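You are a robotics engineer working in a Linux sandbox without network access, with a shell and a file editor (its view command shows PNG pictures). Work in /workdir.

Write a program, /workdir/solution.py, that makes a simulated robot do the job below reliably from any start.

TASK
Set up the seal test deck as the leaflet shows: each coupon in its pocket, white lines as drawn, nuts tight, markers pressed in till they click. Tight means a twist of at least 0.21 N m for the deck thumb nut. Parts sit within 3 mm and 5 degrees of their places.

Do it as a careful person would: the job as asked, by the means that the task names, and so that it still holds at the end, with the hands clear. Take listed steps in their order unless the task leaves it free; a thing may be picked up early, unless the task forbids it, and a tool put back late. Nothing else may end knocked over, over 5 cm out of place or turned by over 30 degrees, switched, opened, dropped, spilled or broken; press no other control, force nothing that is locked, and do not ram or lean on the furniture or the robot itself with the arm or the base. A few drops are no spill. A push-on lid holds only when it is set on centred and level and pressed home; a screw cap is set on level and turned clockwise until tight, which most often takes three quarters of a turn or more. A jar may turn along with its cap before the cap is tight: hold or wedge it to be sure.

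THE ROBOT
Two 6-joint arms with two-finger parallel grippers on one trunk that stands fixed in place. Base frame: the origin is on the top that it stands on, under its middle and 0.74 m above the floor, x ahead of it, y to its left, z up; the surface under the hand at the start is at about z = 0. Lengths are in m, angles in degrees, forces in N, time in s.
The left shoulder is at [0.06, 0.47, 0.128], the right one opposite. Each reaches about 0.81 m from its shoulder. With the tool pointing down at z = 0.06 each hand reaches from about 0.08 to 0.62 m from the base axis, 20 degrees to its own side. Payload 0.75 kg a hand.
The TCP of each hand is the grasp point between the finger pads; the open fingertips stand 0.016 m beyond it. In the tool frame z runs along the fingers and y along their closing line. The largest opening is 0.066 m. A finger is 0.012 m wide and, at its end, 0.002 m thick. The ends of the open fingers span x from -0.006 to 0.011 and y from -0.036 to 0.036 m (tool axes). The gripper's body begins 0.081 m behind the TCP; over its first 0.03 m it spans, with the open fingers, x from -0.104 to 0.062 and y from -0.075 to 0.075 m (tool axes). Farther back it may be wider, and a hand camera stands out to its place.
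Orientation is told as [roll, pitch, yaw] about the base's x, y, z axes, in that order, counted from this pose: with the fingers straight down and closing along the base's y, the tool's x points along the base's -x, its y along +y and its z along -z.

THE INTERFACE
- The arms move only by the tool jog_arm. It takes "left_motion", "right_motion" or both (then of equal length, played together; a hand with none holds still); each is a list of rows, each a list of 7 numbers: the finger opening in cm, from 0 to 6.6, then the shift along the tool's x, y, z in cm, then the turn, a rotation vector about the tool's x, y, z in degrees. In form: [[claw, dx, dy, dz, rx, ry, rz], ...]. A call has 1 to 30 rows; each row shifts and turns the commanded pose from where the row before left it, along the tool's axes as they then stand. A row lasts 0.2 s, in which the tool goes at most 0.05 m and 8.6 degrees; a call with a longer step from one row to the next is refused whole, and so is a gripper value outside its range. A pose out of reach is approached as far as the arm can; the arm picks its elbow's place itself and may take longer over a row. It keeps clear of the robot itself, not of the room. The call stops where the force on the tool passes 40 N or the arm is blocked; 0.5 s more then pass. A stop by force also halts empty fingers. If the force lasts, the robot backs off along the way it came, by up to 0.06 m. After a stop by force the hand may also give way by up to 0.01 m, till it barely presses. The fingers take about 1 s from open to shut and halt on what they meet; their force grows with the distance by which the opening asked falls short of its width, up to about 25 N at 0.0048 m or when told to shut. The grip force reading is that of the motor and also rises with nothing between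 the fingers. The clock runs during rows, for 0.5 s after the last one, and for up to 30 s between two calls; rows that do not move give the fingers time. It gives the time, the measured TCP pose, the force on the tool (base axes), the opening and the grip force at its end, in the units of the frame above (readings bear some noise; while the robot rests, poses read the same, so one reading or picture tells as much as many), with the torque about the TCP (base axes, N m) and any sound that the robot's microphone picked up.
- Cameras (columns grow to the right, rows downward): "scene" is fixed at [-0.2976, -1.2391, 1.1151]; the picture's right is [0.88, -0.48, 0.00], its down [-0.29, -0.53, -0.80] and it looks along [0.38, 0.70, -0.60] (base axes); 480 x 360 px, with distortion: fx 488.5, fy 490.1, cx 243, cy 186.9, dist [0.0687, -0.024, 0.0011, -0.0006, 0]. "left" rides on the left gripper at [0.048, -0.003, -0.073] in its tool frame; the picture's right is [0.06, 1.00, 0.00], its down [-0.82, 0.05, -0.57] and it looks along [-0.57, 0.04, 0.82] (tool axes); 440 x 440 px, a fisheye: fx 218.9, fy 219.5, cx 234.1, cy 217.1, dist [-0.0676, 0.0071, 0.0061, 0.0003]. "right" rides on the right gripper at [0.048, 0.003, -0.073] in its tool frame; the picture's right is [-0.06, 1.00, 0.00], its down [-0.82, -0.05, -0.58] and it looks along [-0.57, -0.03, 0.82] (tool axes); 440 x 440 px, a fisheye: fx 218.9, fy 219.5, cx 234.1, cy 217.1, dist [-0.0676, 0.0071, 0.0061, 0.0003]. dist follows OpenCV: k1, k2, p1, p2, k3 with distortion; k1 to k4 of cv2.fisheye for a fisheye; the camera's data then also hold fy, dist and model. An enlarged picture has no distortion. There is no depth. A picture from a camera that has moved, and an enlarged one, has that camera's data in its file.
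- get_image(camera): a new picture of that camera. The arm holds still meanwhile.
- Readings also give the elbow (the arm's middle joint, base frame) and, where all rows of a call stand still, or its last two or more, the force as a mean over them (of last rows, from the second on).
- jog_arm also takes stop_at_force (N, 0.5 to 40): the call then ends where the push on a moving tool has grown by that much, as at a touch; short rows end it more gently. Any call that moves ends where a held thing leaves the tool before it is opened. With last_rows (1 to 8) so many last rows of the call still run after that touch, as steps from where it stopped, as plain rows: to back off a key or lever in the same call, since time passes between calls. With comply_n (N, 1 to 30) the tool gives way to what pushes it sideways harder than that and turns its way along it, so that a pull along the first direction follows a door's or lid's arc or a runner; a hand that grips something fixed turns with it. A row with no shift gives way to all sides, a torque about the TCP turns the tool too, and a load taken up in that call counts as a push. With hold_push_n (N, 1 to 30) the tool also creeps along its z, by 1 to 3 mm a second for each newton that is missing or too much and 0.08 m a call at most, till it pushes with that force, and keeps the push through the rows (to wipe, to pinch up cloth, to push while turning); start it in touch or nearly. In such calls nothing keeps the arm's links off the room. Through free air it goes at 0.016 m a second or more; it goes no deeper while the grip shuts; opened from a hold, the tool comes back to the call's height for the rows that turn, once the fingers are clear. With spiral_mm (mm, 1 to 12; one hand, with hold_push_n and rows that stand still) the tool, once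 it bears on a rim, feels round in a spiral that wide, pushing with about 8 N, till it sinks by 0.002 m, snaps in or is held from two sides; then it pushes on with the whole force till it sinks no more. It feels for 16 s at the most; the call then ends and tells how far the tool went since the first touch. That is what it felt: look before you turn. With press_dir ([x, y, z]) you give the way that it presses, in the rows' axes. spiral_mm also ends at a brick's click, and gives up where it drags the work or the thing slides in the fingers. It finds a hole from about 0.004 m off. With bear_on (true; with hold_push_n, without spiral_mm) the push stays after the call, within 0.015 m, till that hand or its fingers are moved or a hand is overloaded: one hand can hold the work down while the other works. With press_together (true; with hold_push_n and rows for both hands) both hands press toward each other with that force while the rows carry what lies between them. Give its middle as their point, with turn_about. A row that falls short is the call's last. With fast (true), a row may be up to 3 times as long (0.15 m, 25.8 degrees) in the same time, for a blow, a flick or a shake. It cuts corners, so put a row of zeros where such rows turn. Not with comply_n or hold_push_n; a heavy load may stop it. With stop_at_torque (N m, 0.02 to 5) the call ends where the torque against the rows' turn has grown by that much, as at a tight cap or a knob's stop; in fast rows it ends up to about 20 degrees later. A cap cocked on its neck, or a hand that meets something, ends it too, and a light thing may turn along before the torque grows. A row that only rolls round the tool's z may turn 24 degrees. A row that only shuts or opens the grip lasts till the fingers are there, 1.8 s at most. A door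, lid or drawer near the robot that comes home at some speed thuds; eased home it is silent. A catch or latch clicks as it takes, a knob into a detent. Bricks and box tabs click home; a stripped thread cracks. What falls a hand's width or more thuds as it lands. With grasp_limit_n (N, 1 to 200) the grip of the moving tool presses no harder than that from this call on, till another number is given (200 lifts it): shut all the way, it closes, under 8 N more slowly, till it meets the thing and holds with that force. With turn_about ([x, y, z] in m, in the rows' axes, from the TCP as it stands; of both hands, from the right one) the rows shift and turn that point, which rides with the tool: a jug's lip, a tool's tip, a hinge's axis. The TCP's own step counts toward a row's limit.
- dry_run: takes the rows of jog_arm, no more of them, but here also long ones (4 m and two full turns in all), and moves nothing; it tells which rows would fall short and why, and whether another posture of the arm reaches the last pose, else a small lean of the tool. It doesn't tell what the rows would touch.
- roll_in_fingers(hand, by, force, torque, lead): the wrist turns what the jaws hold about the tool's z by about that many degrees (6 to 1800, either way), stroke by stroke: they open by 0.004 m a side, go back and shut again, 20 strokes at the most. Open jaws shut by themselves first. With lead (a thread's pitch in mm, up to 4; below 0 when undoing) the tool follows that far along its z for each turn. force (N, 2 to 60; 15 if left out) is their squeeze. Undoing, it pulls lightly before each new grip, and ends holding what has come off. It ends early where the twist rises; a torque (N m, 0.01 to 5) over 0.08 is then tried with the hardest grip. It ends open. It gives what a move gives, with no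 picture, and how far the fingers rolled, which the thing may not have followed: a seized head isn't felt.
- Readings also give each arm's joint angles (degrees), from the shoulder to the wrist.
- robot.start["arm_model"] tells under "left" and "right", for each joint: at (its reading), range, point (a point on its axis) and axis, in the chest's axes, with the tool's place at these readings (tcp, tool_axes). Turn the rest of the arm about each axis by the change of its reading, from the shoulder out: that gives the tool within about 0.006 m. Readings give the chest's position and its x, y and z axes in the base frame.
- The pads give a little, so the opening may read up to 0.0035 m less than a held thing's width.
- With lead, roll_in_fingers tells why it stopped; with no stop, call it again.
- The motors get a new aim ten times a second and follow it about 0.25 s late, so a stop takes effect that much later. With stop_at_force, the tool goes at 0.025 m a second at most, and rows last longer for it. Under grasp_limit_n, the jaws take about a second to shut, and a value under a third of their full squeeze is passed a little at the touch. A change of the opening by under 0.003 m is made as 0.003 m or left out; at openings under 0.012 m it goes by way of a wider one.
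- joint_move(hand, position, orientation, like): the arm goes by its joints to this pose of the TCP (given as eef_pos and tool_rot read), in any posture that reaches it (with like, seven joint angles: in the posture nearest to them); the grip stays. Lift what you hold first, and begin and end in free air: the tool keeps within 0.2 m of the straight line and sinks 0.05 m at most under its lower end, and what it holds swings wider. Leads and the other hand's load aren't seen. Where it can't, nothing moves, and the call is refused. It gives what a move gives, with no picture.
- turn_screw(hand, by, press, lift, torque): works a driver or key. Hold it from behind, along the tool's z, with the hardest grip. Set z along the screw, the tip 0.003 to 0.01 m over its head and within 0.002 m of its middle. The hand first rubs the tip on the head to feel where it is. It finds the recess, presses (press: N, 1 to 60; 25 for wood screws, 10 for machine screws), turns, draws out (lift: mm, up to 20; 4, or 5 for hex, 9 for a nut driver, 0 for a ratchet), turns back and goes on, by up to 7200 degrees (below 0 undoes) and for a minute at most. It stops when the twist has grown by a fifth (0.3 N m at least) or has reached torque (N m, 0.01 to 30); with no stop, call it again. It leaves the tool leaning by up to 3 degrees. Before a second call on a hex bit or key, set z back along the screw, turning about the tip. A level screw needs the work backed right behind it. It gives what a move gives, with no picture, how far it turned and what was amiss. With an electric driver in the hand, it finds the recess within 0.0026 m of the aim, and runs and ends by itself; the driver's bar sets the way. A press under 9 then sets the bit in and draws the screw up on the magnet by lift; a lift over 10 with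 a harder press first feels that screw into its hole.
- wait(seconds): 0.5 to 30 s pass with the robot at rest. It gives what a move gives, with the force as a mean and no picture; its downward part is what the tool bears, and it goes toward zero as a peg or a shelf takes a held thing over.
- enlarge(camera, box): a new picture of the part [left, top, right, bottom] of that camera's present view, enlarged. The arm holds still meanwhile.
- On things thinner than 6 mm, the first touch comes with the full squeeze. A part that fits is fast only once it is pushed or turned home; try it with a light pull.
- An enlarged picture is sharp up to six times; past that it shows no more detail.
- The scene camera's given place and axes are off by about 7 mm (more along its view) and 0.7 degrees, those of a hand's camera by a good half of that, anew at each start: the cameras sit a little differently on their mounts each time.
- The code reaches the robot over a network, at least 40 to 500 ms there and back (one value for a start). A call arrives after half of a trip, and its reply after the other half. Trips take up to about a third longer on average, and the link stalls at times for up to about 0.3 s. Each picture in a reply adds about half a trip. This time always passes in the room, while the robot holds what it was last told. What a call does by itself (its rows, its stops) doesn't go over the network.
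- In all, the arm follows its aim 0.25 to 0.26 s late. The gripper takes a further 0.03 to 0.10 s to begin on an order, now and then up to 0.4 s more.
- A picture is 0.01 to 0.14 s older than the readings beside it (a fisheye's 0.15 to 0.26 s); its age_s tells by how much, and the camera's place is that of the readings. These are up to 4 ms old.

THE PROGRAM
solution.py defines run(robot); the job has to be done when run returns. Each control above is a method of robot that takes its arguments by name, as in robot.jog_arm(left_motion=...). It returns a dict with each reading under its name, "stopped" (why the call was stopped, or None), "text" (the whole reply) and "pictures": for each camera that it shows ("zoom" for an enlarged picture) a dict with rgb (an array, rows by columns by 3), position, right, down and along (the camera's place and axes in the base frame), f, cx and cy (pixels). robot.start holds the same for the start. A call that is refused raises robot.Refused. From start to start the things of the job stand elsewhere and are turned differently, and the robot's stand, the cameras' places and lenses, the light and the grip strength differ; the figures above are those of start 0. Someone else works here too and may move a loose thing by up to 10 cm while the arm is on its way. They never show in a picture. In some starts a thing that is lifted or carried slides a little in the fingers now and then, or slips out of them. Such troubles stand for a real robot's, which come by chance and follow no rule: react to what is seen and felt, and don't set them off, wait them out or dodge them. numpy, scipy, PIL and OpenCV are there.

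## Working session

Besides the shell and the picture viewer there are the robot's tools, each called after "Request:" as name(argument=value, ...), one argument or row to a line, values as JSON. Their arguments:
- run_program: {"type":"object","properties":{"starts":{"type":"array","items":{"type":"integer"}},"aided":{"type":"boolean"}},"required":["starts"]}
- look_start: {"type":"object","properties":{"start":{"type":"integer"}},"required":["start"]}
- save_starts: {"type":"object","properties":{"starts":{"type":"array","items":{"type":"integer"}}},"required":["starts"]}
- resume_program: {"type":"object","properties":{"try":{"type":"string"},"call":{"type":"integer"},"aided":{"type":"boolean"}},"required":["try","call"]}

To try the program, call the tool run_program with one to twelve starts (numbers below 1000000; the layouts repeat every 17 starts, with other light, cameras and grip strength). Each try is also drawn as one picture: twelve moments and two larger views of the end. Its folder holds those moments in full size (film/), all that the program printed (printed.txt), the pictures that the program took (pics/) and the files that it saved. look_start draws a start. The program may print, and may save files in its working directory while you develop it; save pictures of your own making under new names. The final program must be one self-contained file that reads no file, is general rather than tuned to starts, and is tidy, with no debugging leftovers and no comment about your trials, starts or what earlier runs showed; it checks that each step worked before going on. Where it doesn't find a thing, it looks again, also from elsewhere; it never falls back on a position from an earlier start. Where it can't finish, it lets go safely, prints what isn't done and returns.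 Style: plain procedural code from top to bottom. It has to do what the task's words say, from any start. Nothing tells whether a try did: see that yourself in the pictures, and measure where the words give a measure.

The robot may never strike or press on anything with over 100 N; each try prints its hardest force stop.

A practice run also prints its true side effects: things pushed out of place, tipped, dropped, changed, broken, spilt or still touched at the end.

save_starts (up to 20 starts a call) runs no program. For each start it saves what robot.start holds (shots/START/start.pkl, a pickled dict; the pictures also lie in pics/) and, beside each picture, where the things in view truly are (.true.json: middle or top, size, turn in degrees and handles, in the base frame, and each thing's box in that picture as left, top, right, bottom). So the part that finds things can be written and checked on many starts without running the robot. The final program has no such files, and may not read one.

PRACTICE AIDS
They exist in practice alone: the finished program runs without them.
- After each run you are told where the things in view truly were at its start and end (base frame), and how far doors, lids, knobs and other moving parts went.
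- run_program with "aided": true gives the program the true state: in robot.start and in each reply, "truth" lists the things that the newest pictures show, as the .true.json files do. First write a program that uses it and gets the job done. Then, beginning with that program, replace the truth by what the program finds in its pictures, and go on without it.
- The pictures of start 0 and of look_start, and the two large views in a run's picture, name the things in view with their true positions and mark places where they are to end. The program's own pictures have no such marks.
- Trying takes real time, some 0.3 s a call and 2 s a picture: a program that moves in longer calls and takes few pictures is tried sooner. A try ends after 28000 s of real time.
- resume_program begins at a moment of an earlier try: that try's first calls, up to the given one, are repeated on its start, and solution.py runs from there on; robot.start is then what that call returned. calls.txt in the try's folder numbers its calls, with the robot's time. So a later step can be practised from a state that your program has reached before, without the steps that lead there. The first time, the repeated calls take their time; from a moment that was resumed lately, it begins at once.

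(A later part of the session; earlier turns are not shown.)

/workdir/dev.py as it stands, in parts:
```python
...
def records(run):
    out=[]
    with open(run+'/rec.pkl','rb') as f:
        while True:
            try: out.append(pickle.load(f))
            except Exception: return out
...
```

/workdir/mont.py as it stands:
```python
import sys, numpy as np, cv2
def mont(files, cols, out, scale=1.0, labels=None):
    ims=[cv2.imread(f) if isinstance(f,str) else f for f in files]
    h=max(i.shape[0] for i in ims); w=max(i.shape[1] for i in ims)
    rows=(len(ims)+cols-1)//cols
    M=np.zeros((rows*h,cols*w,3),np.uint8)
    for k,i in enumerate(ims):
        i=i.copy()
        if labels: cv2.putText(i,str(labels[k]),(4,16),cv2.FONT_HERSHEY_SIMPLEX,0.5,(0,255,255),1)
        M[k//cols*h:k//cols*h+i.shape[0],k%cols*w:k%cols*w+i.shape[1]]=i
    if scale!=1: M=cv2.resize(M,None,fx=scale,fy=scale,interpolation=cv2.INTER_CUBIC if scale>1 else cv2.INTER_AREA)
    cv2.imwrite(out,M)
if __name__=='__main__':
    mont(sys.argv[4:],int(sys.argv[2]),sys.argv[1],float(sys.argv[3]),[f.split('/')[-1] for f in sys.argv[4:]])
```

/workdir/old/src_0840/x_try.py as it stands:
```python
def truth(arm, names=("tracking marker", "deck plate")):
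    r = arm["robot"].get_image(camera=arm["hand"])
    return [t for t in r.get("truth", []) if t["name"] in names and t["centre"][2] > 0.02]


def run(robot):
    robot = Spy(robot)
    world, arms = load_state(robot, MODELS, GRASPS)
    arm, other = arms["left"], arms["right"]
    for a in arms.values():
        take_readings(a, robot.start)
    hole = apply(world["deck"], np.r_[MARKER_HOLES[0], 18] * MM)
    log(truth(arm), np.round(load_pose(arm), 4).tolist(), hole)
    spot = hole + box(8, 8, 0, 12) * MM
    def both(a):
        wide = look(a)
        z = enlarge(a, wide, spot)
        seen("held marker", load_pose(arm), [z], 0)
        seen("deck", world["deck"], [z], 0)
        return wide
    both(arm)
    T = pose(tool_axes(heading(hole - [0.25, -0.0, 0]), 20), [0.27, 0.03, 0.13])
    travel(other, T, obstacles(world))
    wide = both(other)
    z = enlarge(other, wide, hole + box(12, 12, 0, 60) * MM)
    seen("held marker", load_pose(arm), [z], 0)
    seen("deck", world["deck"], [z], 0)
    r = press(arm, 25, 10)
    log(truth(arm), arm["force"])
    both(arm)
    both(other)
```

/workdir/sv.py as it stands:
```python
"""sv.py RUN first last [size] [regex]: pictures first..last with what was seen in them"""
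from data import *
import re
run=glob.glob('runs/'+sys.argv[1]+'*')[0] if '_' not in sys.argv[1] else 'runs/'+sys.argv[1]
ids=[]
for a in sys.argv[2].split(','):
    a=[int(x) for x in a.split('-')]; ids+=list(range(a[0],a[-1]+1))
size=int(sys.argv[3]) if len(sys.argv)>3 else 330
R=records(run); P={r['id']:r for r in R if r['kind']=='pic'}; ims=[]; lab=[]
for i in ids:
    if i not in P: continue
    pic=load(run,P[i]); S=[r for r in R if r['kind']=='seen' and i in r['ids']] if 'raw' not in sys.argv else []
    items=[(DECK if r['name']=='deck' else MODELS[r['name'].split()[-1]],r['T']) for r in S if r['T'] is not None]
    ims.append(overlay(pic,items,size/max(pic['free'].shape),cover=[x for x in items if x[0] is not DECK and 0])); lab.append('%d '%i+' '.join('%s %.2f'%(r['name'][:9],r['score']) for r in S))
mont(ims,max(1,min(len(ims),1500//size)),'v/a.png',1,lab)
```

```bash
cd /workdir && export OMP_NUM_THREADS=1 OPENBLAS_NUM_THREADS=1 && python3 - <<'E'
from dev import *
R=records('runs/025_start52')
for r in R:
    if r['kind']=='call' and (694<=r['call']<=701 or 925<=r['call']<=931):
        a=r['args']; m=a.get('left_motion') or a.get('right_motion')
        rp=r['reply']
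        print(r['call'], {k:v for k,v in a.items() if 'motion' not in k}); print(np.round(np.array(m),2)[:8]); print('   ',rp['left_eef_pos'],rp['left_tool_rot'],rp['left_wrist_force'],rp['left_gripper_width'],rp['left_gripper_force'])
E
python3 sv.py 025_start52 115-119,143,167,191,215 330
```

```text
694 {}
[[ 0.   -0.02 -0.02 -0.   -0.09  0.08  0.04]
 [ 0.    0.    0.    0.    0.    0.    0.  ]]
    [0.4479, 0.1858, 0.0492] [-5.0, -48.0, -87.8] [2.3, 0.0, -1.3] 0.0126 33.1
695 {}
[[ 0.    0.65 -0.09  0.55  0.5   0.18 -0.3 ]
 [ 0.    0.22  0.    0.21  0.02  0.01  0.06]
 [ 0.    0.14  0.    0.14  0.01  0.01  0.04]
 [ 0.    0.07  0.    0.07  0.01  0.01  0.02]
 [ 0.    0.    0.    0.    0.    0.    0.  ]]
    [0.4481, 0.185, 0.0423] [-4.0, -48.1, -88.4] [2.6, -0.2, 0.9] 0.0126 32.5
696 {'hold_push_n': 12, 'press_dir': [0.8363888196674331, -0.28465681397245823, 0.46842741230031293]}
[[0. 0. 0. 0. 0. 0. 0.]
 [0. 0. 0. 0. 0. 0. 0.]
 [0. 0. 0. 0. 0. 0. 0.]
 [0. 0. 0. 0. 0. 0. 0.]
 [0. 0. 0. 0. 0. 0. 0.]
 [0. 0. 0. 0. 0. 0. 0.]]
    [0.4476, 0.1849, 0.0401] [-2.8, -49.5, -89.0] [1.3, 3.0, 13.8] 0.0126 33.1
697 {'hold_push_n': 16, 'press_dir': [0.8441254041530496, -0.29831179945542013, 0.44549115857570004]}
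[[0. 0. 0. 0. 0. 0. 0.]
 [0. 0. 0. 0. 0. 0. 0.]
 [0. 0. 0. 0. 0. 0. 0.]
 [0. 0. 0. 0. 0. 0. 0.]
 [0. 0. 0. 0. 0. 0. 0.]
 [0. 0. 0. 0. 0. 0. 0.]]
    [0.4477, 0.185, 0.0391] [-2.2, -50.0, -89.2] [2.1, 2.3, 17.0] 0.0124 33.0
698 {'hold_push_n': 3, 'press_dir': [0.846625993168094, -0.30431256799419937, 0.43659854403435033]}
[[0. 0. 0. 0. 0. 0. 0.]
 [0. 0. 0. 0. 0. 0. 0.]
 [0. 0. 0. 0. 0. 0. 0.]
 [0. 0. 0. 0. 0. 0. 0.]
 [0. 0. 0. 0. 0. 0. 0.]
 [0. 0. 0. 0. 0. 0. 0.]
 [0. 0. 0. 0. 0. 0. 0.]
 [0. 0. 0. 0. 0. 0. 0.]]
    [0.4484, 0.185, 0.0391] [-3.9, -48.8, -87.6] [2.4, -1.8, 3.4] 0.0124 33.3
699 {}
[[3.2 0.  0.  0.  0.  0.  0. ]
 [3.2 0.  0.  0.  0.  0.  0. ]
 [3.2 0.  0.  0.  0.  0.  0. ]]
    [0.4433, 0.1862, 0.0335] [-4.9, -47.7, -88.1] [-0.1, 0.0, 1.6] 0.0315 0.0
700 {}
[[ 3.2  -0.93  0.08 -0.79 -0.32 -0.13  0.27]
 [ 3.2  -1.14 -0.07 -1.06 -0.06  0.08 -0.04]
 [ 3.2  -1.13 -0.07 -1.06 -0.07  0.08 -0.04]
 [ 3.2  -0.76 -0.04 -0.71 -0.05  0.05 -0.03]
 [ 3.2  -0.38 -0.02 -0.35 -0.03  0.03 -0.02]
 [ 3.2   0.    0.    0.    0.    0.    0.  ]]
    [0.4398, 0.1871, 0.0791] [-6.5, -47.3, -86.9] [0.7, -0.5, -2.0] 0.0315 0.0
701 {}
[[6.6 0.  0.  0.  0.  0.  0. ]
 [6.6 0.  0.  0.  0.  0.  0. ]
 [6.6 0.  0.  0.  0.  0.  0. ]]
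    [0.44, 0.187, 0.0796] [-6.4, -47.3, -87.0] [1.1, 0.2, -1.9] 0.0655 0.1
925 {}
[[ 0.   -0.24  0.02  0.32 -0.14 -0.07  0.12]
 [ 0.   -0.15  0.01  0.2  -0.05 -0.09  0.01]
 [ 0.   -0.15  0.01  0.2  -0.05 -0.09  0.01]
 [ 0.   -0.1   0.01  0.13 -0.03 -0.06  0.  ]
 [ 0.   -0.05  0.    0.07 -0.02 -0.03  0.  ]
 [ 0.    0.    0.    0.    0.    0.    0.  ]]
    [0.4502, 0.1927, 0.0393] [4.3, 36.4, 92.3] [1.2, -0.8, 1.9] 0.0126 32.4
926 {'hold_push_n': 12, 'press_dir': [-0.7303681217661862, 0.2612832259906906, 0.6311049694968588]}
[[0. 0. 0. 0. 0. 0. 0.]
 [0. 0. 0. 0. 0. 0. 0.]
 [0. 0. 0. 0. 0. 0. 0.]
 [0. 0. 0. 0. 0. 0. 0.]
 [0. 0. 0. 0. 0. 0. 0.]
 [0. 0. 0. 0. 0. 0. 0.]]
    [0.4502, 0.1926, 0.0384] [3.9, 37.3, 92.3] [0.1, 1.9, 13.7] 0.0126 33.0
927 {'hold_push_n': 16, 'press_dir': [-0.7392269144279134, 0.26726207896984844, 0.6181541475474387]}
[[0. 0. 0. 0. 0. 0. 0.]
 [0. 0. 0. 0. 0. 0. 0.]
 [0. 0. 0. 0. 0. 0. 0.]
 [0. 0. 0. 0. 0. 0. 0.]
 [0. 0. 0. 0. 0. 0. 0.]
 [0. 0. 0. 0. 0. 0. 0.]]
    [0.4499, 0.1922, 0.0376] [3.3, 37.7, 92.0] [-1.0, 2.5, 16.4] 0.0126 33.1
928 {'hold_push_n': 3, 'press_dir': [-0.7417869474672691, 0.2752415709658883, 0.6115506538132559]}
[[0. 0. 0. 0. 0. 0. 0.]
 [0. 0. 0. 0. 0. 0. 0.]
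 [0. 0. 0. 0. 0. 0. 0.]
 [0. 0. 0. 0. 0. 0. 0.]
 [0. 0. 0. 0. 0. 0. 0.]
 [0. 0. 0. 0. 0. 0. 0.]
 [0. 0. 0. 0. 0. 0. 0.]
 [0. 0. 0. 0. 0. 0. 0.]]
    [0.4502, 0.192, 0.0377] [3.9, 36.8, 92.2] [0.5, -1.8, 4.4] 0.0126 32.8
929 {}
[[3.6 0.  0.  0.  0.  0.  0. ]
 [3.6 0.  0.  0.  0.  0.  0. ]
 [3.6 0.  0.  0.  0.  0.  0. ]]
    [0.4488, 0.194, 0.0341] [4.1, 36.0, 91.8] [-0.2, -0.3, 0.5] 0.0355 0.2
930 {}
[[ 3.6   0.77 -0.08 -0.98  0.42  0.15  0.18]
 [ 3.6   0.9   0.07 -1.27  0.07 -0.07 -0.06]
 [ 3.6   0.9   0.07 -1.27  0.07 -0.07 -0.06]
 [ 3.6   0.6   0.04 -0.85  0.05 -0.04 -0.04]
 [ 3.6   0.3   0.02 -0.42  0.03 -0.02 -0.02]
 [ 3.6   0.    0.    0.    0.    0.    0.  ]]
    [0.4458, 0.1957, 0.0773] [5.8, 35.3, 93.1] [0.2, -0.5, -2.3] 0.0355 0.0
931 {}
[[6.6 0.  0.  0.  0.  0.  0. ]
 [6.6 0.  0.  0.  0.  0.  0. ]
 [6.6 0.  0.  0.  0.  0.  0. ]]
    [0.4461, 0.1958, 0.0785] [5.8, 35.3, 93.3] [1.0, -0.4, -1.6] 0.0655 0.0
```

View /workdir/v/a.png

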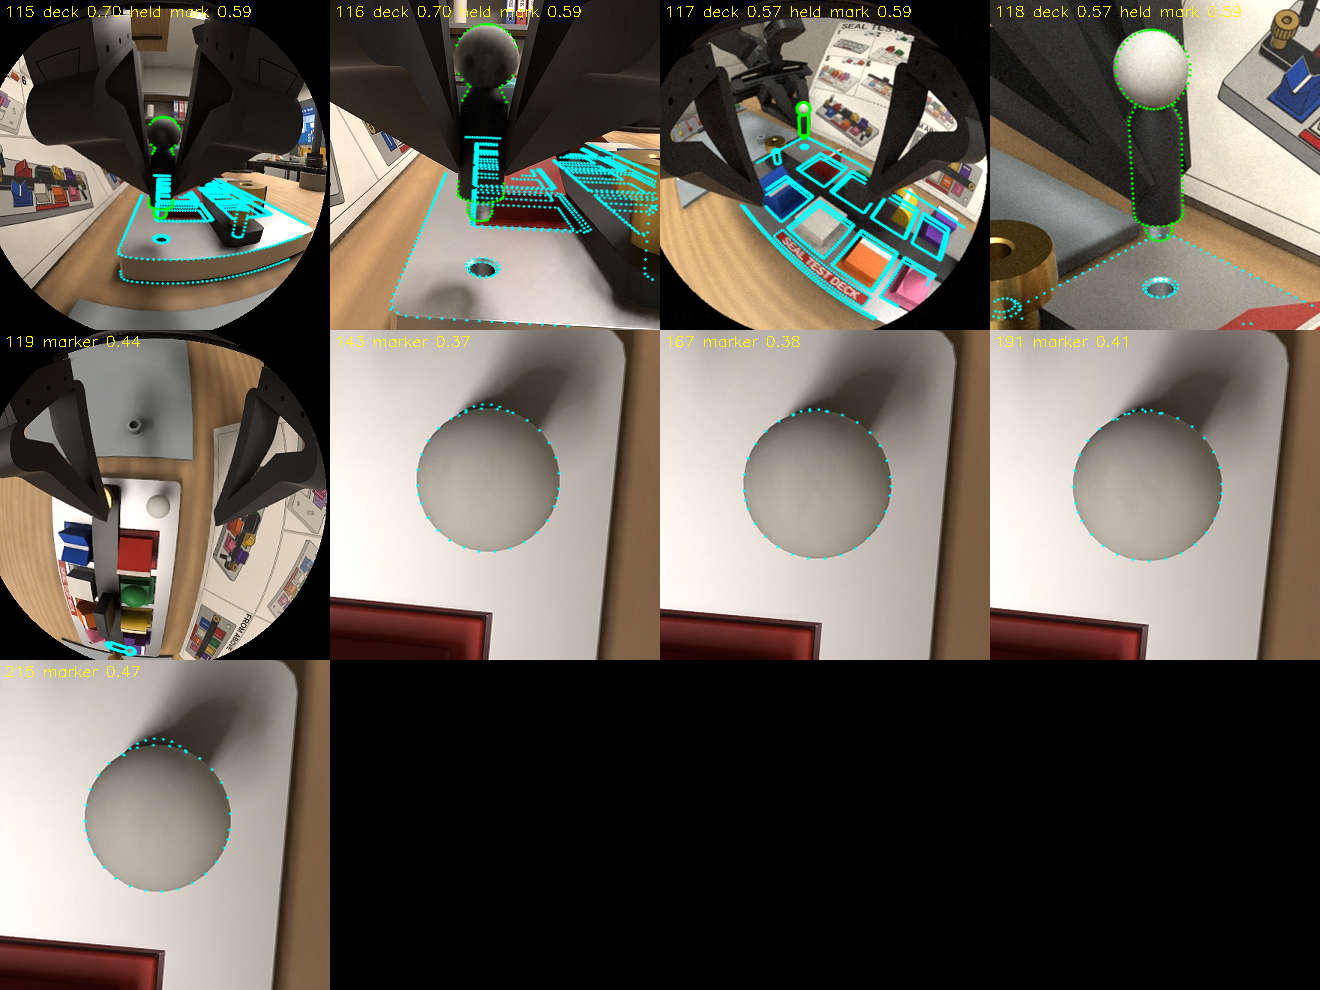

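```bash
cd /workdir && for s in 48 49 50 51 52 53 54; do echo $s: $(cat runs/025_start$s/printed.txt | head -5); done; W=200 ./lg 025_start50 0 9999 "twist"; W=200 ./lg 025_start53 0 9999 "twist"; python3 - <<'E'
from dev import *
for s in range(48,55):
    R=records('runs/025_start%d'%s)
    for h in ('left','right'):
        g=[r['reply'].get(h+'_gripper_force',0) for r in R if r['kind']=='call' and r['name']=='jog_arm' and 0.02<r['reply'][h+'_gripper_width']<0.034 and r['reply'].get(h+'_gripper_force',0)>10]
        print(s,h,np.median(g),end='; ')
    print()
E
```

```text
48:
49:
50:
51:
52:
53:
54:
[407 675s p95] twist 0.042 [0.11, 0.16, 0.17, 0.18, 0.2, 0.23, 0.21, 0.17, 0.12, 0.12, 0.15, 0.22] 0.0278
[422 692s p95] twist 0.042 [0.17, 0.1, 0.15, 0.24, 0.29, 0.3, 0.33, 0.28, 0.29, 0.15, 0.26, 0.29] 0.0275
[438 711s p95] twist 0.042 [0.23, 0.2, 0.15, 0.15, 0.15, 0.24, 0.22, 0.29, 0.19, 0.22, 0.19, 0.14] 0.0278
[454 730s p95] twist 0.042 [0.18, 0.23, 0.15, 0.12, 0.15, 0.26, 0.29, 0.3, 0.3, 0.32, 0.16, 0.17] 0.0273
[472 751s p95] twist 0.042 [0.33, 0.23, 0.23, 0.18, 0.16, 0.13, 0.23, 0.31, 0.21, 0.18, 0.17, 0.15] 0.0281
[488 770s p95] twist 0.042 [0.26, 0.27, 0.23, 0.18, 0.15, 0.17, 0.25, 0.23, 0.32, 0.32, 0.32, 0.2] 0.0278
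[504 788s p95] twist 0.042 [0.23, 0.25, 0.25, 0.2, 0.13, 0.06, 0.12, 0.26, 0.3, 0.23, 0.21, 0.18] 0.0281
[519 806s p95] twist 0.042 [0.17, 0.33, 0.25, 0.17, 0.13, 0.14, 0.18, 0.26, 0.28, 0.28, 0.28, 0.15] 0.0281
[627 998s p103] twist 0.03 [0.1, 0.08, 0.17, 0.15, 0.17, 0.18, 0.17, 0.14, 0.17, 0.22, 0.25, 0.28] 0.0278
[643 1017s p103] twist 0.03 [0.19, 0.06, 0.1, 0.16, 0.23, 0.21, 0.2, 0.13, 0.17, 0.13, 0.2, 0.28] 0.0278
[658 1035s p103] twist 0.03 [0.13, 0.03, 0.1, 0.15, 0.26, 0.23, 0.25, 0.18, 0.18, 0.06, 0.16, 0.26] 0.0278
[673 1053s p103] twist 0.03 [0.21, 0.16, 0.09, 0.11, 0.2, 0.3, 0.25, 0.18, 0.15, 0.07, 0.13, 0.27] 0.0278
[688 1071s p103] twist 0.03 [0.19, 0.21, 0.09, 0.12, 0.19, 0.27, 0.25, 0.18, 0.21, 0.14, 0.1, 0.21] 0.0278
[703 1088s p103] twist 0.03 [0.18, 0.15, 0.11, 0.11, 0.15, 0.2, 0.26, 0.21, 0.13, 0.12, 0.08, 0.24] 0.0278
[718 1106s p103] twist 0.03 [0.24, 0.17, 0.11, 0.08, 0.18, 0.18, 0.26, 0.24, 0.15, 0.18, 0.12, 0.17] 0.0278
[733 1124s p103] twist 0.03 [0.19, 0.22, 0.17, 0.06, 0.13, 0.21, 0.26, 0.21, 0.19, 0.15, 0.14, 0.12] 0.0278
[433 774s p98] twist 0.018 [0.2, 0.07, 0.13, 0.17, 0.22, 0.26, 0.29, 0.24, 0.19, 0.2, 0.17, 0.16] 0.0279
[448 794s p98] twist 0.018 [0.25, 0.18, 0.18, 0.16, 0.06, 0.17, 0.24, 0.26, 0.23, 0.23, 0.16, 0.18] 0.0275
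[465 817s p98] twist 0.018 [0.24, 0.22, 0.19, 0.17, 0.1, 0.15, 0.18, 0.25, 0.25, 0.19, 0.19, 0.19] 0.0277
[481 839s p98] twist 0.018 [0.23, 0.27, 0.24, 0.21, 0.16, 0.07, 0.15, 0.18, 0.26, 0.25, 0.23, 0.2] 0.0279
[496 859s p98] twist 0.018 [0.24, 0.23, 0.25, 0.22, 0.17, 0.12, 0.16, 0.17, 0.31, 0.25, 0.23, 0.2] 0.0279
[511 880s p98] twist 0.018 [0.25, 0.31, 0.26, 0.2, 0.2, 0.17, 0.16, 0.19, 0.22, 0.25, 0.26, 0.17] 0.0279
[526 900s p98] twist 0.018 [0.24, 0.29, 0.28, 0.23, 0.22, 0.14, 0.15, 0.15, 0.21, 0.27, 0.21, 0.2] 0.0279
[541 921s p98] twist 0.018 [0.22, 0.25, 0.24, 0.27, 0.2, 0.23, 0.14, 0.14, 0.21, 0.28, 0.29, 0.24] 0.0279
[659 1146s p106] twist 0.036 [0.08, 0.13, 0.17, 0.19, 0.22, 0.26, 0.29, 0.26, 0.22, 0.12, 0.13, 0.1] 0.0281
[675 1168s p106] twist 0.036 [0.23, 0.18, 0.18, 0.2, 0.15, 0.21, 0.26, 0.27, 0.22, 0.23, 0.14, 0.1] 0.0281
[690 1189s p106] twist 0.036 [0.23, 0.25, 0.18, 0.19, 0.17, 0.18, 0.27, 0.25, 0.26, 0.22, 0.19, 0.14] 0.0282
[706 1211s p106] twist 0.036 [0.25, 0.28, 0.22, 0.21, 0.17, 0.15, 0.24, 0.27, 0.29, 0.22, 0.22, 0.19] 0.0282
[723 1234s p106] twist 0.036 [0.26, 0.27, 0.24, 0.22, 0.18, 0.1, 0.24, 0.28, 0.3, 0.26, 0.23, 0.19] 0.0282
[741 1258s p106] twist 0.036 [0.19, 0.32, 0.25, 0.2, 0.18, 0.2, 0.18, 0.23, 0.29, 0.26, 0.2, 0.19] 0.0282
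[756 1278s p106] twist 0.036 [0.18, 0.22, 0.23, 0.24, 0.23, 0.13, 0.09, 0.22, 0.23, 0.3, 0.22, 0.14] 0.0282
[771 1299s p106] twist 0.036 [0.17, 0.23, 0.28, 0.25, 0.22, 0.17, 0.11, 0.21, 0.22, 0.29, 0.26, 0.22] 0.0282
48 left 29.0; 48 right 29.0; 
49 left 31.0; 49 right 31.0; 
50 left 25.0; 50 right 25.0; 
51 left 24.0; 51 right 24.0; 
52 left 33.0; 52 right 33.0; 
53 left 22.0; 53 right 22.0; 
54 left 33.0; 54 right 33.0; 
```

```bash
cd /workdir && W=200 ./lg 025_start53 772 800; echo; W=200 ./lg 025_start51 186 262; cat src/b_shapes.py
```

```text
[774 1304s p106] === marker left final 3.4 lean 27 grasp 10
[779 1316s p108] inspect marker 0.83 ([0.1, -0.2, 0.6], 'turned 4.3 tilt 86.5')
[782 1323s p108] at grasp [ 0.8 -0.4 -0.4] [ 1.1 -3.2 2.3] 0.025
[783 1324s p108] shut 0.0128
[784 1326s p108] line up marker 1.4
[788 1337s p110] deck 0.67 [-0.4 -4.4 1.8] [-0.8 0.2 -0.6]
[788 1337s p110] deck moved [-0.4 -4.4 0. ] -0.6
[790 1337s p112] deck 0.59 [0.7 4.6 0.2] [0.2 0.2 0.4]
[790 1337s p112] deck moved [0.7 4.6 0. ] 0.4
[790 1337s p112] hold 0.59 [0. 0.2 3. ] [ 0. -0.3 -0.1] w 0.0126 [(0.55), (0.55), (0.55), (0.55), (0.55), (0.55), (0.55)]
[792 1342s p112] at over [0.4 0. 9.8] [-0. -0.1 0.2] [ 1. -0.3 -0.5] 0.0126
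[793 1344s p112] at down [0.3 0.2 5.7] [-0.3 -0.1 0.2] [-2.2 5.1 6.8] 0.0128
[794 1346s p112] at pushed [ 0.3 -0.3 5.4] [-0.9 -0.3 0.3] [-1.8 4.6 9. ] 0.0128
[795 1357s p112] > jog_arm ['the left tool went since the first touch: [-0.0009, 0.0022, -0.0063]', 'heard: snap', 'stopped in row 8 (left hand): it sank and bears again, or is held from two sides; th
[795 1357s p112] at spiral [-0.3 0.6 -0.4] [-2.9 -1.1 -0.5] [ 1.6 -0.1 0.3] 0.0128
[796 1359s p112] at eased [-0.1 0.1 -0.4] [-3.9 -1.6 -0.2] [-0.3 -1.1 6.4] 0.0128
[799 1365s p112] === marker left relay 12.5 lean 15 grasp 16

[188 367s p60] inspect step 0.9 ([-0.6, 0.8, 0.5], 'turned 2.1 tilt 2.2')
[188 367s p60] deck 0.72 [ 0.1 -0.8 -0. ] [-0.2 0.6 0.1]
[188 367s p60] seated? step [-0.9 0.2 0.1] along -0.3 across 0.9 turn 2.3
[188 367s p60] === flat left final 1.1 lean 2 grasp 0
[193 376s p62] inspect flat 0.91 ([-89.5, 9.5, 1.9], 'turned 3.5 tilt 0.3')
[193 376s p62] === flat left final 1.1 lean 0 grasp 0
[197 380s p64] inspect flat 1.12 ([-0.1, 0.4, -0.8], 'turned 0.4 tilt 0.3')
[205 391s p64] at grasp [ 0.4 0.6 -0.6] [-0.8 0.8 -1.1] 0.045
[206 393s p64] shut 0.0329
[207 395s p64] line up flat 1.2
[208 398s p64] > jog_arm ['stopped in row 8 (left hand): the held thing left the tool; the commanded pose is now the measured one']
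[208 398s p64] stop left stopped in row 8 (left hand): the held thing left the tool; the commanded pose is now the measured one ['stopped in row 8 (left hand): the held thing left the tool; the comman
[208 398s p64] LOST flat [0.401 0.183 0.115] 0.0
[257 505s p86] find flat [([390.0, 247.0, 8.0], 0, (0.95)), ([435.0, 130.0, 18.0], 11, (0.24))]
[257 505s p86] === flat left final 1.1 lean 0 grasp 0
[261 510s p88] inspect flat 1.02 ([1.0, 0.0, -1.1], 'turned 0.4 tilt 0.1')
from z_dev import *
# ---------------------------------------------------------------- shapes (mm)

def prism(outline, z0, z1):
    return np.array([(x, y, z) for x, y in outline for z in (z0, z1)], float)


def rect(hx, hy, z, x=0, y=0):
    return [(x - hx, y - hy, z), (x + hx, y - hy, z), (x + hx, y + hy, z), (x - hx, y + hy, z)]


def box(hx, hy, z0, z1, x=0, y=0):
    return np.array(rect(hx, hy, z0, x, y) + rect(hx, hy, z1, x, y), float)


def extrude(profile, half):
    return np.array([(x, y, z) for x, z in profile for y in (-half, half)], float)


def lathe(profile, x=0, y=0, n=28):
    a = np.arange(n) * 2 * np.pi / n
    return np.vstack([np.c_[x + r * np.cos(a), y + r * np.sin(a), np.full(n, z)] for r, z in profile])


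def arc(r, z, first, last, n=9):
    return [(r * np.cos(a), z + r * np.sin(a)) for a in np.radians(np.linspace(first, last, n))]


def rounded(hx, hy, r):
    return [(sx * (hx - r) + x, sy * (hy - r) + y)
            for k, (sx, sy) in enumerate([(1, 1), (-1, 1), (-1, -1), (1, -1)]) for x, y in arc(r, 0, 90 * k, 90 * k + 90, 5)]


def strokes(a, b, n1, n2, sharp, spacing):
    """Samples of one edge: place, direction, the normals of its two faces, whether it is a crease, weight."""
    length = np.linalg.norm(b - a)
    n = max(1, int(round(length / spacing)))
    places = a + (np.arange(n)[:, None] + 0.5) / n * (b - a)
    return np.c_[places * MM, np.tile(np.r_[unit(b - a), n1, n2, sharp, length / n / spacing], (n, 1))]


def shape(solids, drawings=(), spacing=2.0, **more):
    """A model made of convex solids (lists of corners) and of closed lines drawn on them (corners, normal)."""
    edges, planes = [], []
    for corners in solids:
        hull = ConvexHull(corners)
        planes.append(np.unique(np.round(hull.equations, 6), axis=0) * [1, 1, 1, MM])
        for i, j in zip(*np.nonzero(hull.neighbors > np.arange(len(hull.neighbors))[:, None])):
            n1, n2 = hull.equations[i, :3], hull.equations[hull.neighbors[i, j], :3]
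            if n1 @ n2 < 0.99999:
                edges.append(strokes(*corners[np.delete(hull.simplices[i], j)], n1, n2, n1 @ n2 < 0.88, spacing))
    for corners, normal in drawings:
        corners = np.array(corners, float)
        edges += [strokes(a, b, normal, normal, True, spacing) for a, b in zip(corners, np.roll(corners, 1, 0))]
    return dict(edges=np.vstack(edges), planes=planes, solids=[s * MM for s in solids], **more)


def resting_normals(corners, middle, turns):
    """The directions that point down when a thing lies on a face of its hull, one for each way of lying."""
    eq = ConvexHull(corners).equations
    heights = -(eq[:, :3] @ middle + eq[:, 3])
    feet = middle + eq[:, :3] * heights[:, None]
    found = []
    for k in np.argsort(heights):
        like = [rot(EZ, turn) @ eq[k, :3] for turn in np.arange(0, 360, 360 / (turns or 24))]
        if (eq[:, :3] @ feet[k] + eq[:, 3]).max() < 0.01 and all(angle(a, b) > 30 for a in like for b in found):
            found.append(eq[k, :3])
    return found


def part(kind, colour, turns, height, solids, drawings=(), spacing=2.0, white=()):
    """A loose part. It looks alike in so many turns about its z (0: in all); height is that of its centre of mass."""
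    corners = np.vstack(solids)
    return shape(solids, drawings, spacing, kind=kind, colour=colour, turns=turns, middle=EZ * height * MM,
                 hull=corners[ConvexHull(corners).vertices] * MM, white=np.reshape(white, (-1, 3)) * MM,
                 lines=[np.array(corners) * MM for corners, _ in drawings if kind == "coupon"] + [s * MM for s in solids[2:] if kind == "marker"],
                 rests=resting_normals(corners, EZ * height, turns))


def coupon(colour, turns, body, line=None):
    """A coupon; line gives x and z of both sides of its white line."""
    solids = [box(23, 23, 0.3, 7.3)] + body
    if line is None:
        return part("coupon", colour, turns, 13, solids)
    x0, z0, x1, z1 = line
    outline = [(x0, -17, z0), (x1, -17, z1), (x1, 17, z1), (x0, 17, z0)]
    return part("coupon", colour, turns, 14, solids, [(outline, unit([z0 - z1, 0, x1 - x0]))],
                white=[((x0 + x1) / 2, y, (z0 + z1) / 2) for y in range(-14, 15, 4)])


def upright(profile):
    return extrude([(-17, 7.3), (17, 7.3)] + profile, 17)


def ring(r, z, normal, x=0, y=0):
    return lathe([(r, z)], x, y, 16), normal


MODELS = dict(
    ramp=coupon("red", 1, [upright([(17, 39.6), (-17, 19.75)])], (12.5, 37.4, 16.5, 39.7)),
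    dome=coupon("green", 4, [box(17, 17, 7.3, 19.3), lathe(arc(17, 19, 4, 89))]),
    barrel=coupon("yellow", 2, [upright(arc(17, 20, 0, 180, 15))], (-2.25, 37.3, 2.25, 37.3)),
    step=coupon("purple", 1, [box(17, 17, 7.3, 23.6), box(8.5, 17, 23.6, 38, 8.5)], (11.5, 38.3, 16.25, 38.3)),
    flat=coupon("white", 4, [box(17, 17, 7.3, 30)]),
    groove=coupon("blue", 2, [extrude([(0, 7.3), (x, 7.3), (x, 36), (0, 22)], 17) for x in (17, -17)],
                  (-2.2, 24.3, 2.2, 24.3)),
    ridge=coupon("orange", 2, [upright([(17, 24), (0, 38), (-17, 24)])], (-2.2, 38.4, 2.2, 38.4)),
    cone=coupon("pink", 4, [box(17, 17, 7.3, 19.5), lathe([(17, 19.5), (3, 38)])]),
    nut=part("nut", "brass", 0, 18, [lathe([(8.1, 0), (8.1, 16)]), lathe([(14.1, 16), (14.1, 27)])],
             [ring(4.3, 26.2, EZ), ring(5.2, 27, EZ), ring(4.3, 0.8, -EZ), ring(5.2, 0, -EZ)], 1.5),
    marker=part("marker", "black", 0, 30, [lathe([(6.9, 7), (6.9, 34.6), (3.3, 41.5)]), lathe([(2.9, 0), (3.7, 1.5), (3.7, 7)], n=20),
                                           lathe(arc(9.4, 48, -89, 89, 15))], (), 1.5, box(3, 3, 46, 52)),
    bar=part("bar", "black", 2, 11, [prism(rounded(157, 15, 6), 0, 10), box(25, 6.7, 10, 52)], (), 3.0))
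for edge in MODELS["bar"]["edges"]:
    edge[13] *= 0.3 if abs(edge[3]) > 0.99 and edge[2] < 0.0125 else 2

DECK_FEET, DECK_TOP, POCKET_FLOOR = 2, 18, 10
POCKETS = [(x, y) for x in (34, -34) for y in (87, 29, -29, -87)]
STUDS = [(0, 142), (0, -142)]
MARKER_HOLES = [(54, 142), (-54, -142)]
LABEL_X = -69
HOLE_RIMS = [ring(r, z, EZ, x, y) for x, y in MARKER_HOLES for r, z in ((5.3, DECK_TOP), (4.4, 17.1))]
HOLES = shape([], HOLE_RIMS, 1.0)
DECK = shape([prism(rounded(78, 165, 6.5), -DECK_FEET, 17.7)] + [lathe([(4, 18), (4, 38), (3, 39)], x, y, 16) for x, y in STUDS],
             [(rect(6, 55, 18.3, LABEL_X), EZ)]
             + [(rect(h, h, z, x, y), EZ) for x, y in POCKETS for h, z in ((24.6, DECK_TOP), (23.4, 16.8), (23.4, POCKET_FLOOR))]
             + HOLE_RIMS, 3.0, kind="deck")

FURNITURE = dict(
    left_board=shape([box(130, 120, 0, 8)] + [lathe([(10, 8), (10, 22)], x, -84.5, 12) for x in (61, -39.5)]
                     + [lathe([(4, 8), (4, 17)], -80, y, 8) for y in (1, 72)], (), 6),
    right_board=shape([box(130, 120, 0, 8), box(90, 9, 8, 16, 0, -85)], (), 6),
    hose_board=shape([box(153, 107, 0, 8), box(134, 86, 8, 21, 7, -8)], (), 6),
    tote=shape([np.array(rect(146, 103.5, 0) + rect(150, 107.5, 90))], [(rect(146, 103.5, 90), EZ)], 6),
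    leaflet=shape([np.array(rect(96.5, 210, 0) + rect(1, 210, 265))], (), 6))

# A finger in the tool frame, section by section: z, least and greatest x, inner and outer face from half the opening.
FINGER = np.array([[16, -1.5, 8.4, 0, 1.4], [-35.15, -19.4, 18.9, 4.84, 23.1], [-46, -30, 30, 5, 32], [-68, -22, 22, 0, 34]])
```

```bash
cd /workdir && cat mk.sh; cat src/x_try.py; ls runs; cat build.py
```

```text
#!/bin/bash
# mk.sh [RUN STEP-regex [nth]] : builds solution.py; with arguments, to resume from that saved state
cd /workdir && python3 build.py solution.py a_geom z_dev b_shapes c_vision d_arm e_ways f_calib g_find h_plan i_survey j_move k_fit m_main $X || exit 1
if [ -n "$1" ]; then python3 - "$@" <<'P'
import sys,re,base64,pickle; sys.path.insert(0,'/workdir')
from dev import records
S=[r for r in records('runs/'+sys.argv[1]) if r['kind']=='state' and re.fullmatch(sys.argv[2],r['step'])]
r=S[int(sys.argv[3]) if len(sys.argv)>3 else 0]
s=open('solution.py').read().replace('RESUME = None','RESUME = %r'%base64.b64encode(pickle.dumps(r)).decode())
open('solution.py','w').write(s); print('resume at call',r['call'],'of',[x['call'] for x in S])
P
fi
python3 -c "import solution"
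def nut_yaw(arm, T):
    r = arm["robot"].wait(seconds=0.5)
    return [t["yaw"] for t in r.get("truth", []) if "nut" in t["name"] and np.linalg.norm(np.array(t["centre"][:2]) - T[:2, 3]) < 0.02], [t["yaw"] for t in r.get("truth", []) if "deck plate" in t["name"]]


def run(robot):
    robot = Spy(robot)
    world, arms = load_state(robot, MODELS, GRASPS)
    for a in arms.values():
        take_readings(a, robot.start)
    arm = [a for a in arms.values() if a["held"] is not None][0]
    T = nearest_variant(MODELS["nut"], world["deck"] @ STEPS[9 + (arm["hand"] == "right")][1], load_pose(arm))
    T[:2, 3] = load_pose(arm)[:2, 3]
    look(arm)
    height = THREAD
    for _ in range(12):
        first = arm["q"][5]
        stiff = roll(arm, 140, stop_at_torque=0.1)
        height = max(0, height - PITCH * (arm["q"][5] - first) / 360)
        if stiff:
            break
        regrip(arm, T, height, -140)
    log("X stiff", nut_yaw(arm, T))
    log("X tighten", tighten(arm, T, height), nut_yaw(arm, T))
    for limit in (0.2, 0.23, 0.26, 0.3, 0.34):
        regrip(arm, T, height, -20, 0.002)
        r = jog(arm, [[0, 0, 0, 0, 0, 0, 2]] * 18, stop_at_torque=limit)
        if r["stopped"]: arm["slack"] = np.zeros(6)
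        log("X limit", limit, r["stopped"], r["right_moment"], nut_yaw(arm, T))
    log("X tighten", tighten(arm, T, height), nut_yaw(arm, T))
    for torque in (0.24, 0.3):
        regrip(arm, T, height, -20, 0.0)
        r = robot.roll_in_fingers(hand=arm["hand"], by=45, force=60, torque=torque, lead=1.25)
        take_readings(arm, r); arm["slack"] = np.zeros(6)
        log("X rif", torque, remarks(r), nut_yaw(arm, T))
    for k in range(3):
        regrip(arm, T, height, 20, 0.002)
        o = []
        for _ in range(12):
            r = jog(arm, [[0, 0, 0, 0, 0, 0, -3]] + still(arm, 2))
            o.append((r["right_moment"][2], [t["yaw"] for t in r["truth"] if "nut" in t["name"] and t["centre"][1] < 0.05]))
        log("X undo", o)
    for k in range(3):
        regrip(arm, T, height, -20, 0.002)
        o = []
        for _ in range(12):
            r = jog(arm, [[0, 0, 0, 0, 0, 0, 3]] + still(arm, 2))
            o.append((r["right_moment"][2], [t["yaw"] for t in r["truth"] if "nut" in t["name"] and t["centre"][1] < 0.05]))
        log("X redo", o)
002_start1
003_start0
004_start0
005_start0
006_start0
006_start10
006_start8
007_start17
007_start25
008_start25
009_start18
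009_start19
009_start20
009_start21
009_start22
009_start23
009_start24
009_start26
009_start27
009_start28
009_start29
009_start30
010_start31
010_start32
010_start33
011_start34
011_start35
012_start34
013_start36
013_start37
014_start36
015_start36
016_start36
017_start36
018_start36
019_start36
020_start36
021_start38
021_start39
021_start40
021_start41
022_start41
023_start42
023_start43
023_start44
023_start45
023_start46
023_start47
024_start44
025_start48
025_start49
025_start50
025_start51
025_start52
025_start53
025_start54
import sys,re
final='--final' in sys.argv
args=[a for a in sys.argv[1:] if a!='--final']
out=[]
for f in args[1:]:
    if final and f=='z_dev': continue
    t=open('/workdir/src/'+f+'.py').read()
    t=re.sub(r'^from [a-z]_\w+ import \*\n','',t,flags=re.M)
    if final:
        t=re.sub(r'^.*#DEV\n','',t,flags=re.M)
        t=re.sub(r'^    (.*?)  #DEDENT$',r'\1',t,flags=re.M)
        t=re.sub(r'#FINAL ','',t)
    out.append(t.strip('\n')+'\n')
open('/workdir/'+args[0],'w').write('\n\n'.join(out))
```

```bash
cd /workdir && W=260 ./lg 024_start44 0 9999 | tail -60; W=260 ./lg 022_start41 0 9999 | tail -40
```

```text
[706 1429s p1] at regrip [0.9 3. 1.4] [ 0.2 -0.1 0.3] [ 0.8 0.7 -0.1] 0.0281
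[718 1446s p1] twist 0.024 [0.12, 0.16, 0.21, 0.29, 0.27, 0.21, 0.15, 0.12, 0.19, 0.18, 0.24, 0.2] 0.0278
[723 1454s p1] at regrip [0.8 2.4 0.2] [ 0. -0.4 0.5] [2.8 3.9 0.4] 0.0281
[735 1471s p1] twist 0.024 [0.15, 0.11, 0.16, 0.2, 0.24, 0.2, 0.21, 0.16, 0.15, 0.25, 0.24, 0.28] 0.0278
[738 1476s p1] at regrip [0.3 1.3 0.4] [-0.3 -0.1 0.1] [-0.5 -2.3 -0.1] 0.0281
[750 1494s p1] twist 0.024 [0.15, 0.06, 0.15, 0.19, 0.2, 0.25, 0.19, 0.19, 0.19, 0.14, 0.21, 0.33] 0.0278
[753 1499s p1] at regrip [0.8 2. 0.7] [-0.3 -0.3 0.3] [ 0.8 0.2 -0.9] 0.0281
[765 1516s p1] twist 0.024 [0.16, 0.17, 0.08, 0.18, 0.26, 0.17, 0.21, 0.22, 0.17, 0.11, 0.2, 0.3] 0.0278
[768 1521s p1] at regrip [0.7 2.3 0.7] [-0.1 -0.4 0.5] [1. 0.4 0.5] 0.0281
[780 1539s p1] twist 0.024 [0.19, 0.14, 0.07, 0.14, 0.22, 0.27, 0.25, 0.21, 0.18, 0.1, 0.21, 0.26] 0.0278
[783 1543s p1] at regrip [0.7 2.1 1. ] [-0.1 -0.3 0.1] [-0.8 -2.4 0.2] 0.0281
[795 1561s p1] twist 0.024 [0.19, 0.17, 0.11, 0.15, 0.28, 0.33, 0.28, 0.22, 0.17, 0.16, 0.2, 0.27] 0.0278
[796 1562s p1] X tighten 0.27266666666666667 ([-157.0], [-90.0])
[800 1568s p1] at regrip [ 0.5 2.2 -1.2] [ 0.1 -0.2 0.7] [1.4 1.4 0. ] 0.0281
[801 1572s p1] > jog_arm ['stopped in row 9 (right hand): the torque grew by the amount asked; the commanded pose is now the measured one']
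[802 1574s p1] X limit 0.2 stopped in row 9 (right hand): the torque grew by the amount asked; the commanded pose is now the measured one [0.03, -0.05, -0.14] ([-157.0], [-90.0])
[807 1581s p1] at regrip [0.9 3.4 0.9] [ 0.3 -0.1 0.3] [-0.5 0.3 2.5] 0.0281
[808 1585s p1] > jog_arm ['stopped in row 10 (right hand): the torque grew by the amount asked; the commanded pose is now the measured one']
[809 1586s p1] X limit 0.23 stopped in row 10 (right hand): the torque grew by the amount asked; the commanded pose is now the measured one [0.12, 0.06, -0.03] ([-157.0], [-90.0])
[815 1595s p1] at regrip [0.7 2.6 0.6] [ 0.2 -0.1 0.2] [-1. -3.2 0.4] 0.0281
[817 1603s p1] X limit 0.26 None [-0.13, -0.01, 0.26] ([-158.0], [-90.0])
[822 1610s p1] at regrip [ 0.3 1.9 -0.1] [0. 0.1 0.3] [ 1. 0.2 -0.5] 0.0281
[824 1619s p1] X limit 0.3 None [0.05, -0.07, 0.24] ([-158.0], [-90.0])
[827 1624s p1] at regrip [0.7 2.1 0.2] [-0.1 -0.1 0.3] [1.9 1.5 1.7] 0.0281
[829 1631s p1] X limit 0.34 None [0.01, -0.05, 0.24] ([-158.0], [-90.0])
[843 1652s p1] at regrip [0.3 1.6 0.2] [-0. -0. 0.4] [2.5 3.6 0.8] 0.0281
[855 1669s p1] twist 0.028 [0.21, 0.2, 0.14, 0.1, 0.19, 0.27, 0.29, 0.26, 0.19, 0.15, 0.12, 0.19] 0.0278
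[859 1675s p1] at regrip [0. 0.8 0.9] [-0.2 0.1 0.7] [-2.6 -4.6 -0.4] 0.0281
[871 1693s p1] twist 0.028 [0.24, 0.17, 0.12, 0.11, 0.18, 0.29, 0.26, 0.24, 0.23, 0.18, 0.1, 0.24] 0.0278
[874 1698s p1] at regrip [0.6 3. 0.5] [-0. 0. 0.6] [1.8 1.3 1.3] 0.0281
[886 1715s p1] twist 0.028 [0.24, 0.25, 0.19, 0.1, 0.17, 0.25, 0.27, 0.29, 0.23, 0.15, 0.17, 0.21] 0.0278
[889 1720s p1] at regrip [ 0.5 2.6 -0.1] [-0. 0.1 0.3] [2.4 0.3 1.7] 0.0281
[901 1738s p1] twist 0.028 [0.23, 0.25, 0.18, 0.06, 0.19, 0.24, 0.33, 0.29, 0.25, 0.15, 0.14, 0.18] 0.0278
[904 1742s p1] at regrip [0.3 2.3 0.4] [-0.2 0.2 0.3] [-1.2 -2.4 0.4] 0.0281
[916 1760s p1] twist 0.028 [0.25, 0.21, 0.09, 0.12, 0.14, 0.23, 0.3, 0.28, 0.21, 0.21, 0.16, 0.2] 0.0278
[919 1765s p1] at regrip [ 0.4 2.2 -1.4] [-0.2 0.1 0.3] [3.1 1.2 3.8] 0.0278
[931 1782s p1] twist 0.028 [0.26, 0.25, 0.19, 0.04, 0.13, 0.17, 0.32, 0.27, 0.24, 0.18, 0.12, 0.13] 0.0278
[934 1788s p1] at regrip [ 0.3 1.9 -1.3] [-0.3 0.1 0.3] [ 2.3 1.1 -0.2] 0.0278
[946 1806s p1] twist 0.028 [0.26, 0.21, 0.12, 0.09, 0.15, 0.22, 0.35, 0.29, 0.23, 0.2, 0.16, 0.14] 0.0278
[949 1810s p1] at regrip [-0.2 1.3 -1.2] [-0.5 0.3 0.8] [-1.4 -2.4 0.3] 0.0278
[961 1828s p1] twist 0.028 [0.21, 0.22, 0.21, 0.17, 0.14, 0.21, 0.26, 0.26, 0.25, 0.2, 0.15, 0.16] 0.0278
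[962 1829s p1] X tighten 0.26199999999999996 ([-162.0], [-90.0])
[967 1837s p1] at regrip [-0.5 0.6 -0.6] [ 0.1 -0.1 0.5] [4.3 5.6 0.2] 0.0278
[968 1858s p1] > roll_in_fingers ['fingers rolled: 25.0', 'strokes: 2', 'stopped: the twist at the wrist rose to the torque asked for']
[969 1860s p1] X rif 0.24 ['fingers rolled: 25.0', 'strokes: 2', 'stopped: the twist at the wrist rose to the torque asked for'] ([-162.0], [-90.0])
[973 1866s p1] at regrip [-0.7 0.2 -1.6] [-0.2 -0.3 0.5] [-1.1 -0.7 -0.7] 0.0278
[974 1873s p1] > roll_in_fingers ['fingers rolled: 45.0', 'strokes: 1']
[975 1874s p1] X rif 0.3 ['fingers rolled: 45.0', 'strokes: 1'] ([-162.0], [-90.0])
[979 1880s p1] at regrip [1.8 0.6 1.5] [ 0.2 -0.2 0.1] [-2.2 -4. 2.4] 0.0278
[991 1898s p1] X undo [(-0.21, [-162.0]), (-0.28, [-162.0]), (-0.24, [-161.0]), (-0.21, [-161.0]), (-0.19, [-161.0]), (-0.18, [-161.0]), (-0.15, [-161.0]), (-0.23, [-161.0]), (-0.25, [-160.0]), (-0.31, [-160.0]), (-0.21, [-160.0]), (-0.2, [-160.0])]
[994 1902s p1] at regrip [2.7 1.3 1.2] [ 0.1 -0.2 -0.5] [-0.9 -2.3 1.8] 0.0278
[1006 1920s p1] X undo [(-0.17, [-160.0]), (-0.22, [-159.0]), (-0.25, [-159.0]), (-0.23, [-159.0]), (-0.2, [-159.0]), (-0.16, [-159.0]), (-0.13, [-159.0]), (-0.16, [-158.0]), (-0.26, [-158.0]), (-0.31, [-158.0]), (-0.24, [-158.0]), (-0.21, [-157.0])]
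[1010 1926s p1] at regrip [ 1.5 0.3 -0.1] [-0. 0.1 -0.4] [-0.5 -0.9 1. ] 0.0278
[1022 1944s p1] X undo [(-0.14, [-157.0]), (-0.16, [-157.0]), (-0.23, [-157.0]), (-0.31, [-157.0]), (-0.24, [-156.0]), (-0.24, [-156.0]), (-0.17, [-156.0]), (-0.14, [-156.0]), (-0.16, [-156.0]), (-0.25, [-155.0]), (-0.28, [-155.0]), (-0.31, [-155.0])]
[1028 1952s p1] at regrip [-0.1 0.9 -0.3] [-0.3 0.3 -0. ] [ 0.8 0.6 -1.8] 0.0281
[1040 1970s p1] X redo [(0.21, [-155.0]), (0.12, [-155.0]), (0.12, [-155.0]), (0.18, [-155.0]), (0.26, [-155.0]), (0.3, [-155.0]), (0.23, [-155.0]), (0.23, [-155.0]), (0.15, [-155.0]), (0.12, [-155.0]), (0.23, [-155.0]), (0.24, [-155.0])]
[1043 1974s p1] at regrip [0.1 2. 1.9] [0.3 0. 0.5] [ 0.9 0.1 -2.9] 0.0281
[1055 1992s p1] X redo [(0.11, [-156.0]), (0.09, [-156.0]), (0.09, [-156.0]), (0.19, [-156.0]), (0.27, [-156.0]), (0.27, [-156.0]), (0.26, [-156.0]), (0.22, [-156.0]), (0.16, [-156.0]), (0.16, [-156.0]), (0.2, [-156.0]), (0.3, [-156.0])]
[1059 1998s p1] at regrip [0.6 2.6 1.2] [ 0.1 -0.1 0.4] [-2.2 -2.6 1.5] 0.0281
[1071 2016s p1] X redo [(0.2, [-156.0]), (0.14, [-156.0]), (0.13, [-156.0]), (0.14, [-156.0]), (0.22, [-156.0]), (0.28, [-157.0]), (0.24, [-157.0]), (0.26, [-157.0]), (0.13, [-157.0]), (0.14, [-157.0]), (0.17, [-157.0]), (0.29, [-157.0])]
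[535 808s p1] X loop -1 -12.15 [-0.11, -0.11, -0.05]
[539 813s p1] X loop -1 -13.2 [-0.12, -0.06, -0.09]
[543 818s p1] X loop -1 -14.16 [-0.12, -0.08, -0.07]
[547 822s p1] X loop -1 -15.1 [-0.16, -0.13, -0.1]
[551 827s p1] X loop -1 -16.04 [-0.12, -0.07, -0.09]
[555 832s p1] X loop -1 -17.3 [-0.13, -0.11, -0.09]
[559 836s p1] X loop -1 -18.18 [-0.15, -0.13, -0.06]
[563 841s p1] X loop -1 -18.5 [-0.15, -0.15, -0.12]
[567 846s p1] X loop -1 -20.08 [-0.14, -0.1, -0.1]
[571 851s p1] X loop -1 -21.21 [-0.13, -0.06, -0.09]
[575 855s p1] X loop -1 -22.26 [-0.11, -0.11, -0.07]
[579 860s p1] X loop 1 -22.22 [-0.02, 0.0, -0.02]
[583 865s p1] X loop 1 -20.97 [0.11, 0.08, 0.08]
[587 870s p1] X loop 1 -20.14 [0.13, 0.13, 0.1]
[591 874s p1] X loop 1 -18.88 [0.12, 0.12, 0.1]
[595 879s p1] X loop 1 -17.94 [0.13, 0.11, 0.11]
[599 884s p1] X loop 1 -16.76 [0.11, 0.12, 0.08]
[603 888s p1] X loop 1 -15.79 [0.15, 0.12, 0.13]
[607 893s p1] X loop 1 -14.99 [0.15, 0.2, 0.14]
[611 898s p1] X loop 1 -13.62 [0.18, 0.17, 0.13]
[615 902s p1] X loop 1 -13.46 [0.19, 0.18, 0.19]
[619 907s p1] X loop 1 -12.22 [0.21, 0.2, 0.14]
[623 912s p1] X loop 1 -11.27 [0.25, 0.18, 0.2]
[624 913s p1] X after loop ([77.0], [-90.0])
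[628 918s p1] at regrip [-0.2 1. 0.4] [-0.1 0.3 0.7] [-4.4 5.7 4.1] 0.0278
[630 921s p1] X roll 0.0 ([76.0], [-90.0]) [-3.8 0.2 -0.3] 0.0278
[634 926s p1] at regrip [3.1 2.2 0.4] [-0.1 0.2 0.8] [-0.7 0.7 3.2] 0.0278
[636 929s p1] X roll 0.002 ([73.0], [-89.0]) [ -2.2 -10. -0.6] 0.0003
[642 937s p1] at regrip [ 1.8 8.1 -0.6] [1.4 0.5 0.5] [-2.8 4.7 -0.4] 0.0278
[643 939s p1] > jog_arm ['stopped in row 4 (left hand): the held thing left the tool; the commanded pose is now the measured one']
[644 940s p1] X roll 0.004 ([73.0], [-88.0]) [ 0.4 -0.3 -1. ] 0.0
[647 945s p1] at regrip [ -1.1 -16.8 3.8] [-1.8 -1. -0.5] [ 1.2 -0.7 0.1] 0.0
[647 945s p1] X refused row 1 steps farther than a row can; nothing moved
[648 946s p1] X fast ([74.0], [-87.0]) [ 1.2 -0.7 0.1] 0.0
[651 950s p1] at regrip [ -3.2 -18.2 4.2] [-1.7 -0.8 0.6] [0.2 0.1 1.3] 0.0
[651 950s p1] X refused row 1 steps farther than a row can; nothing moved
[652 951s p1] X fast ([74.0], [-87.0]) [0.2 0.1 1.3] 0.0
[656 957s p1] at regrip [ -5.7 -10.8 4.4] [-1. -0.2 -1.4] [ -3.6 -12.5 2.2] 0.0
[657 960s p1] > roll_in_fingers ['fingers rolled: 0.0', 'strokes: 0', 'stopped: the jaws are shut, and hold nothing']
[658 960s p1] X rif ['fingers rolled: 0.0', 'strokes: 0', 'stopped: the jaws are shut, and hold nothing'] ([75.0], [-87.0])
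```

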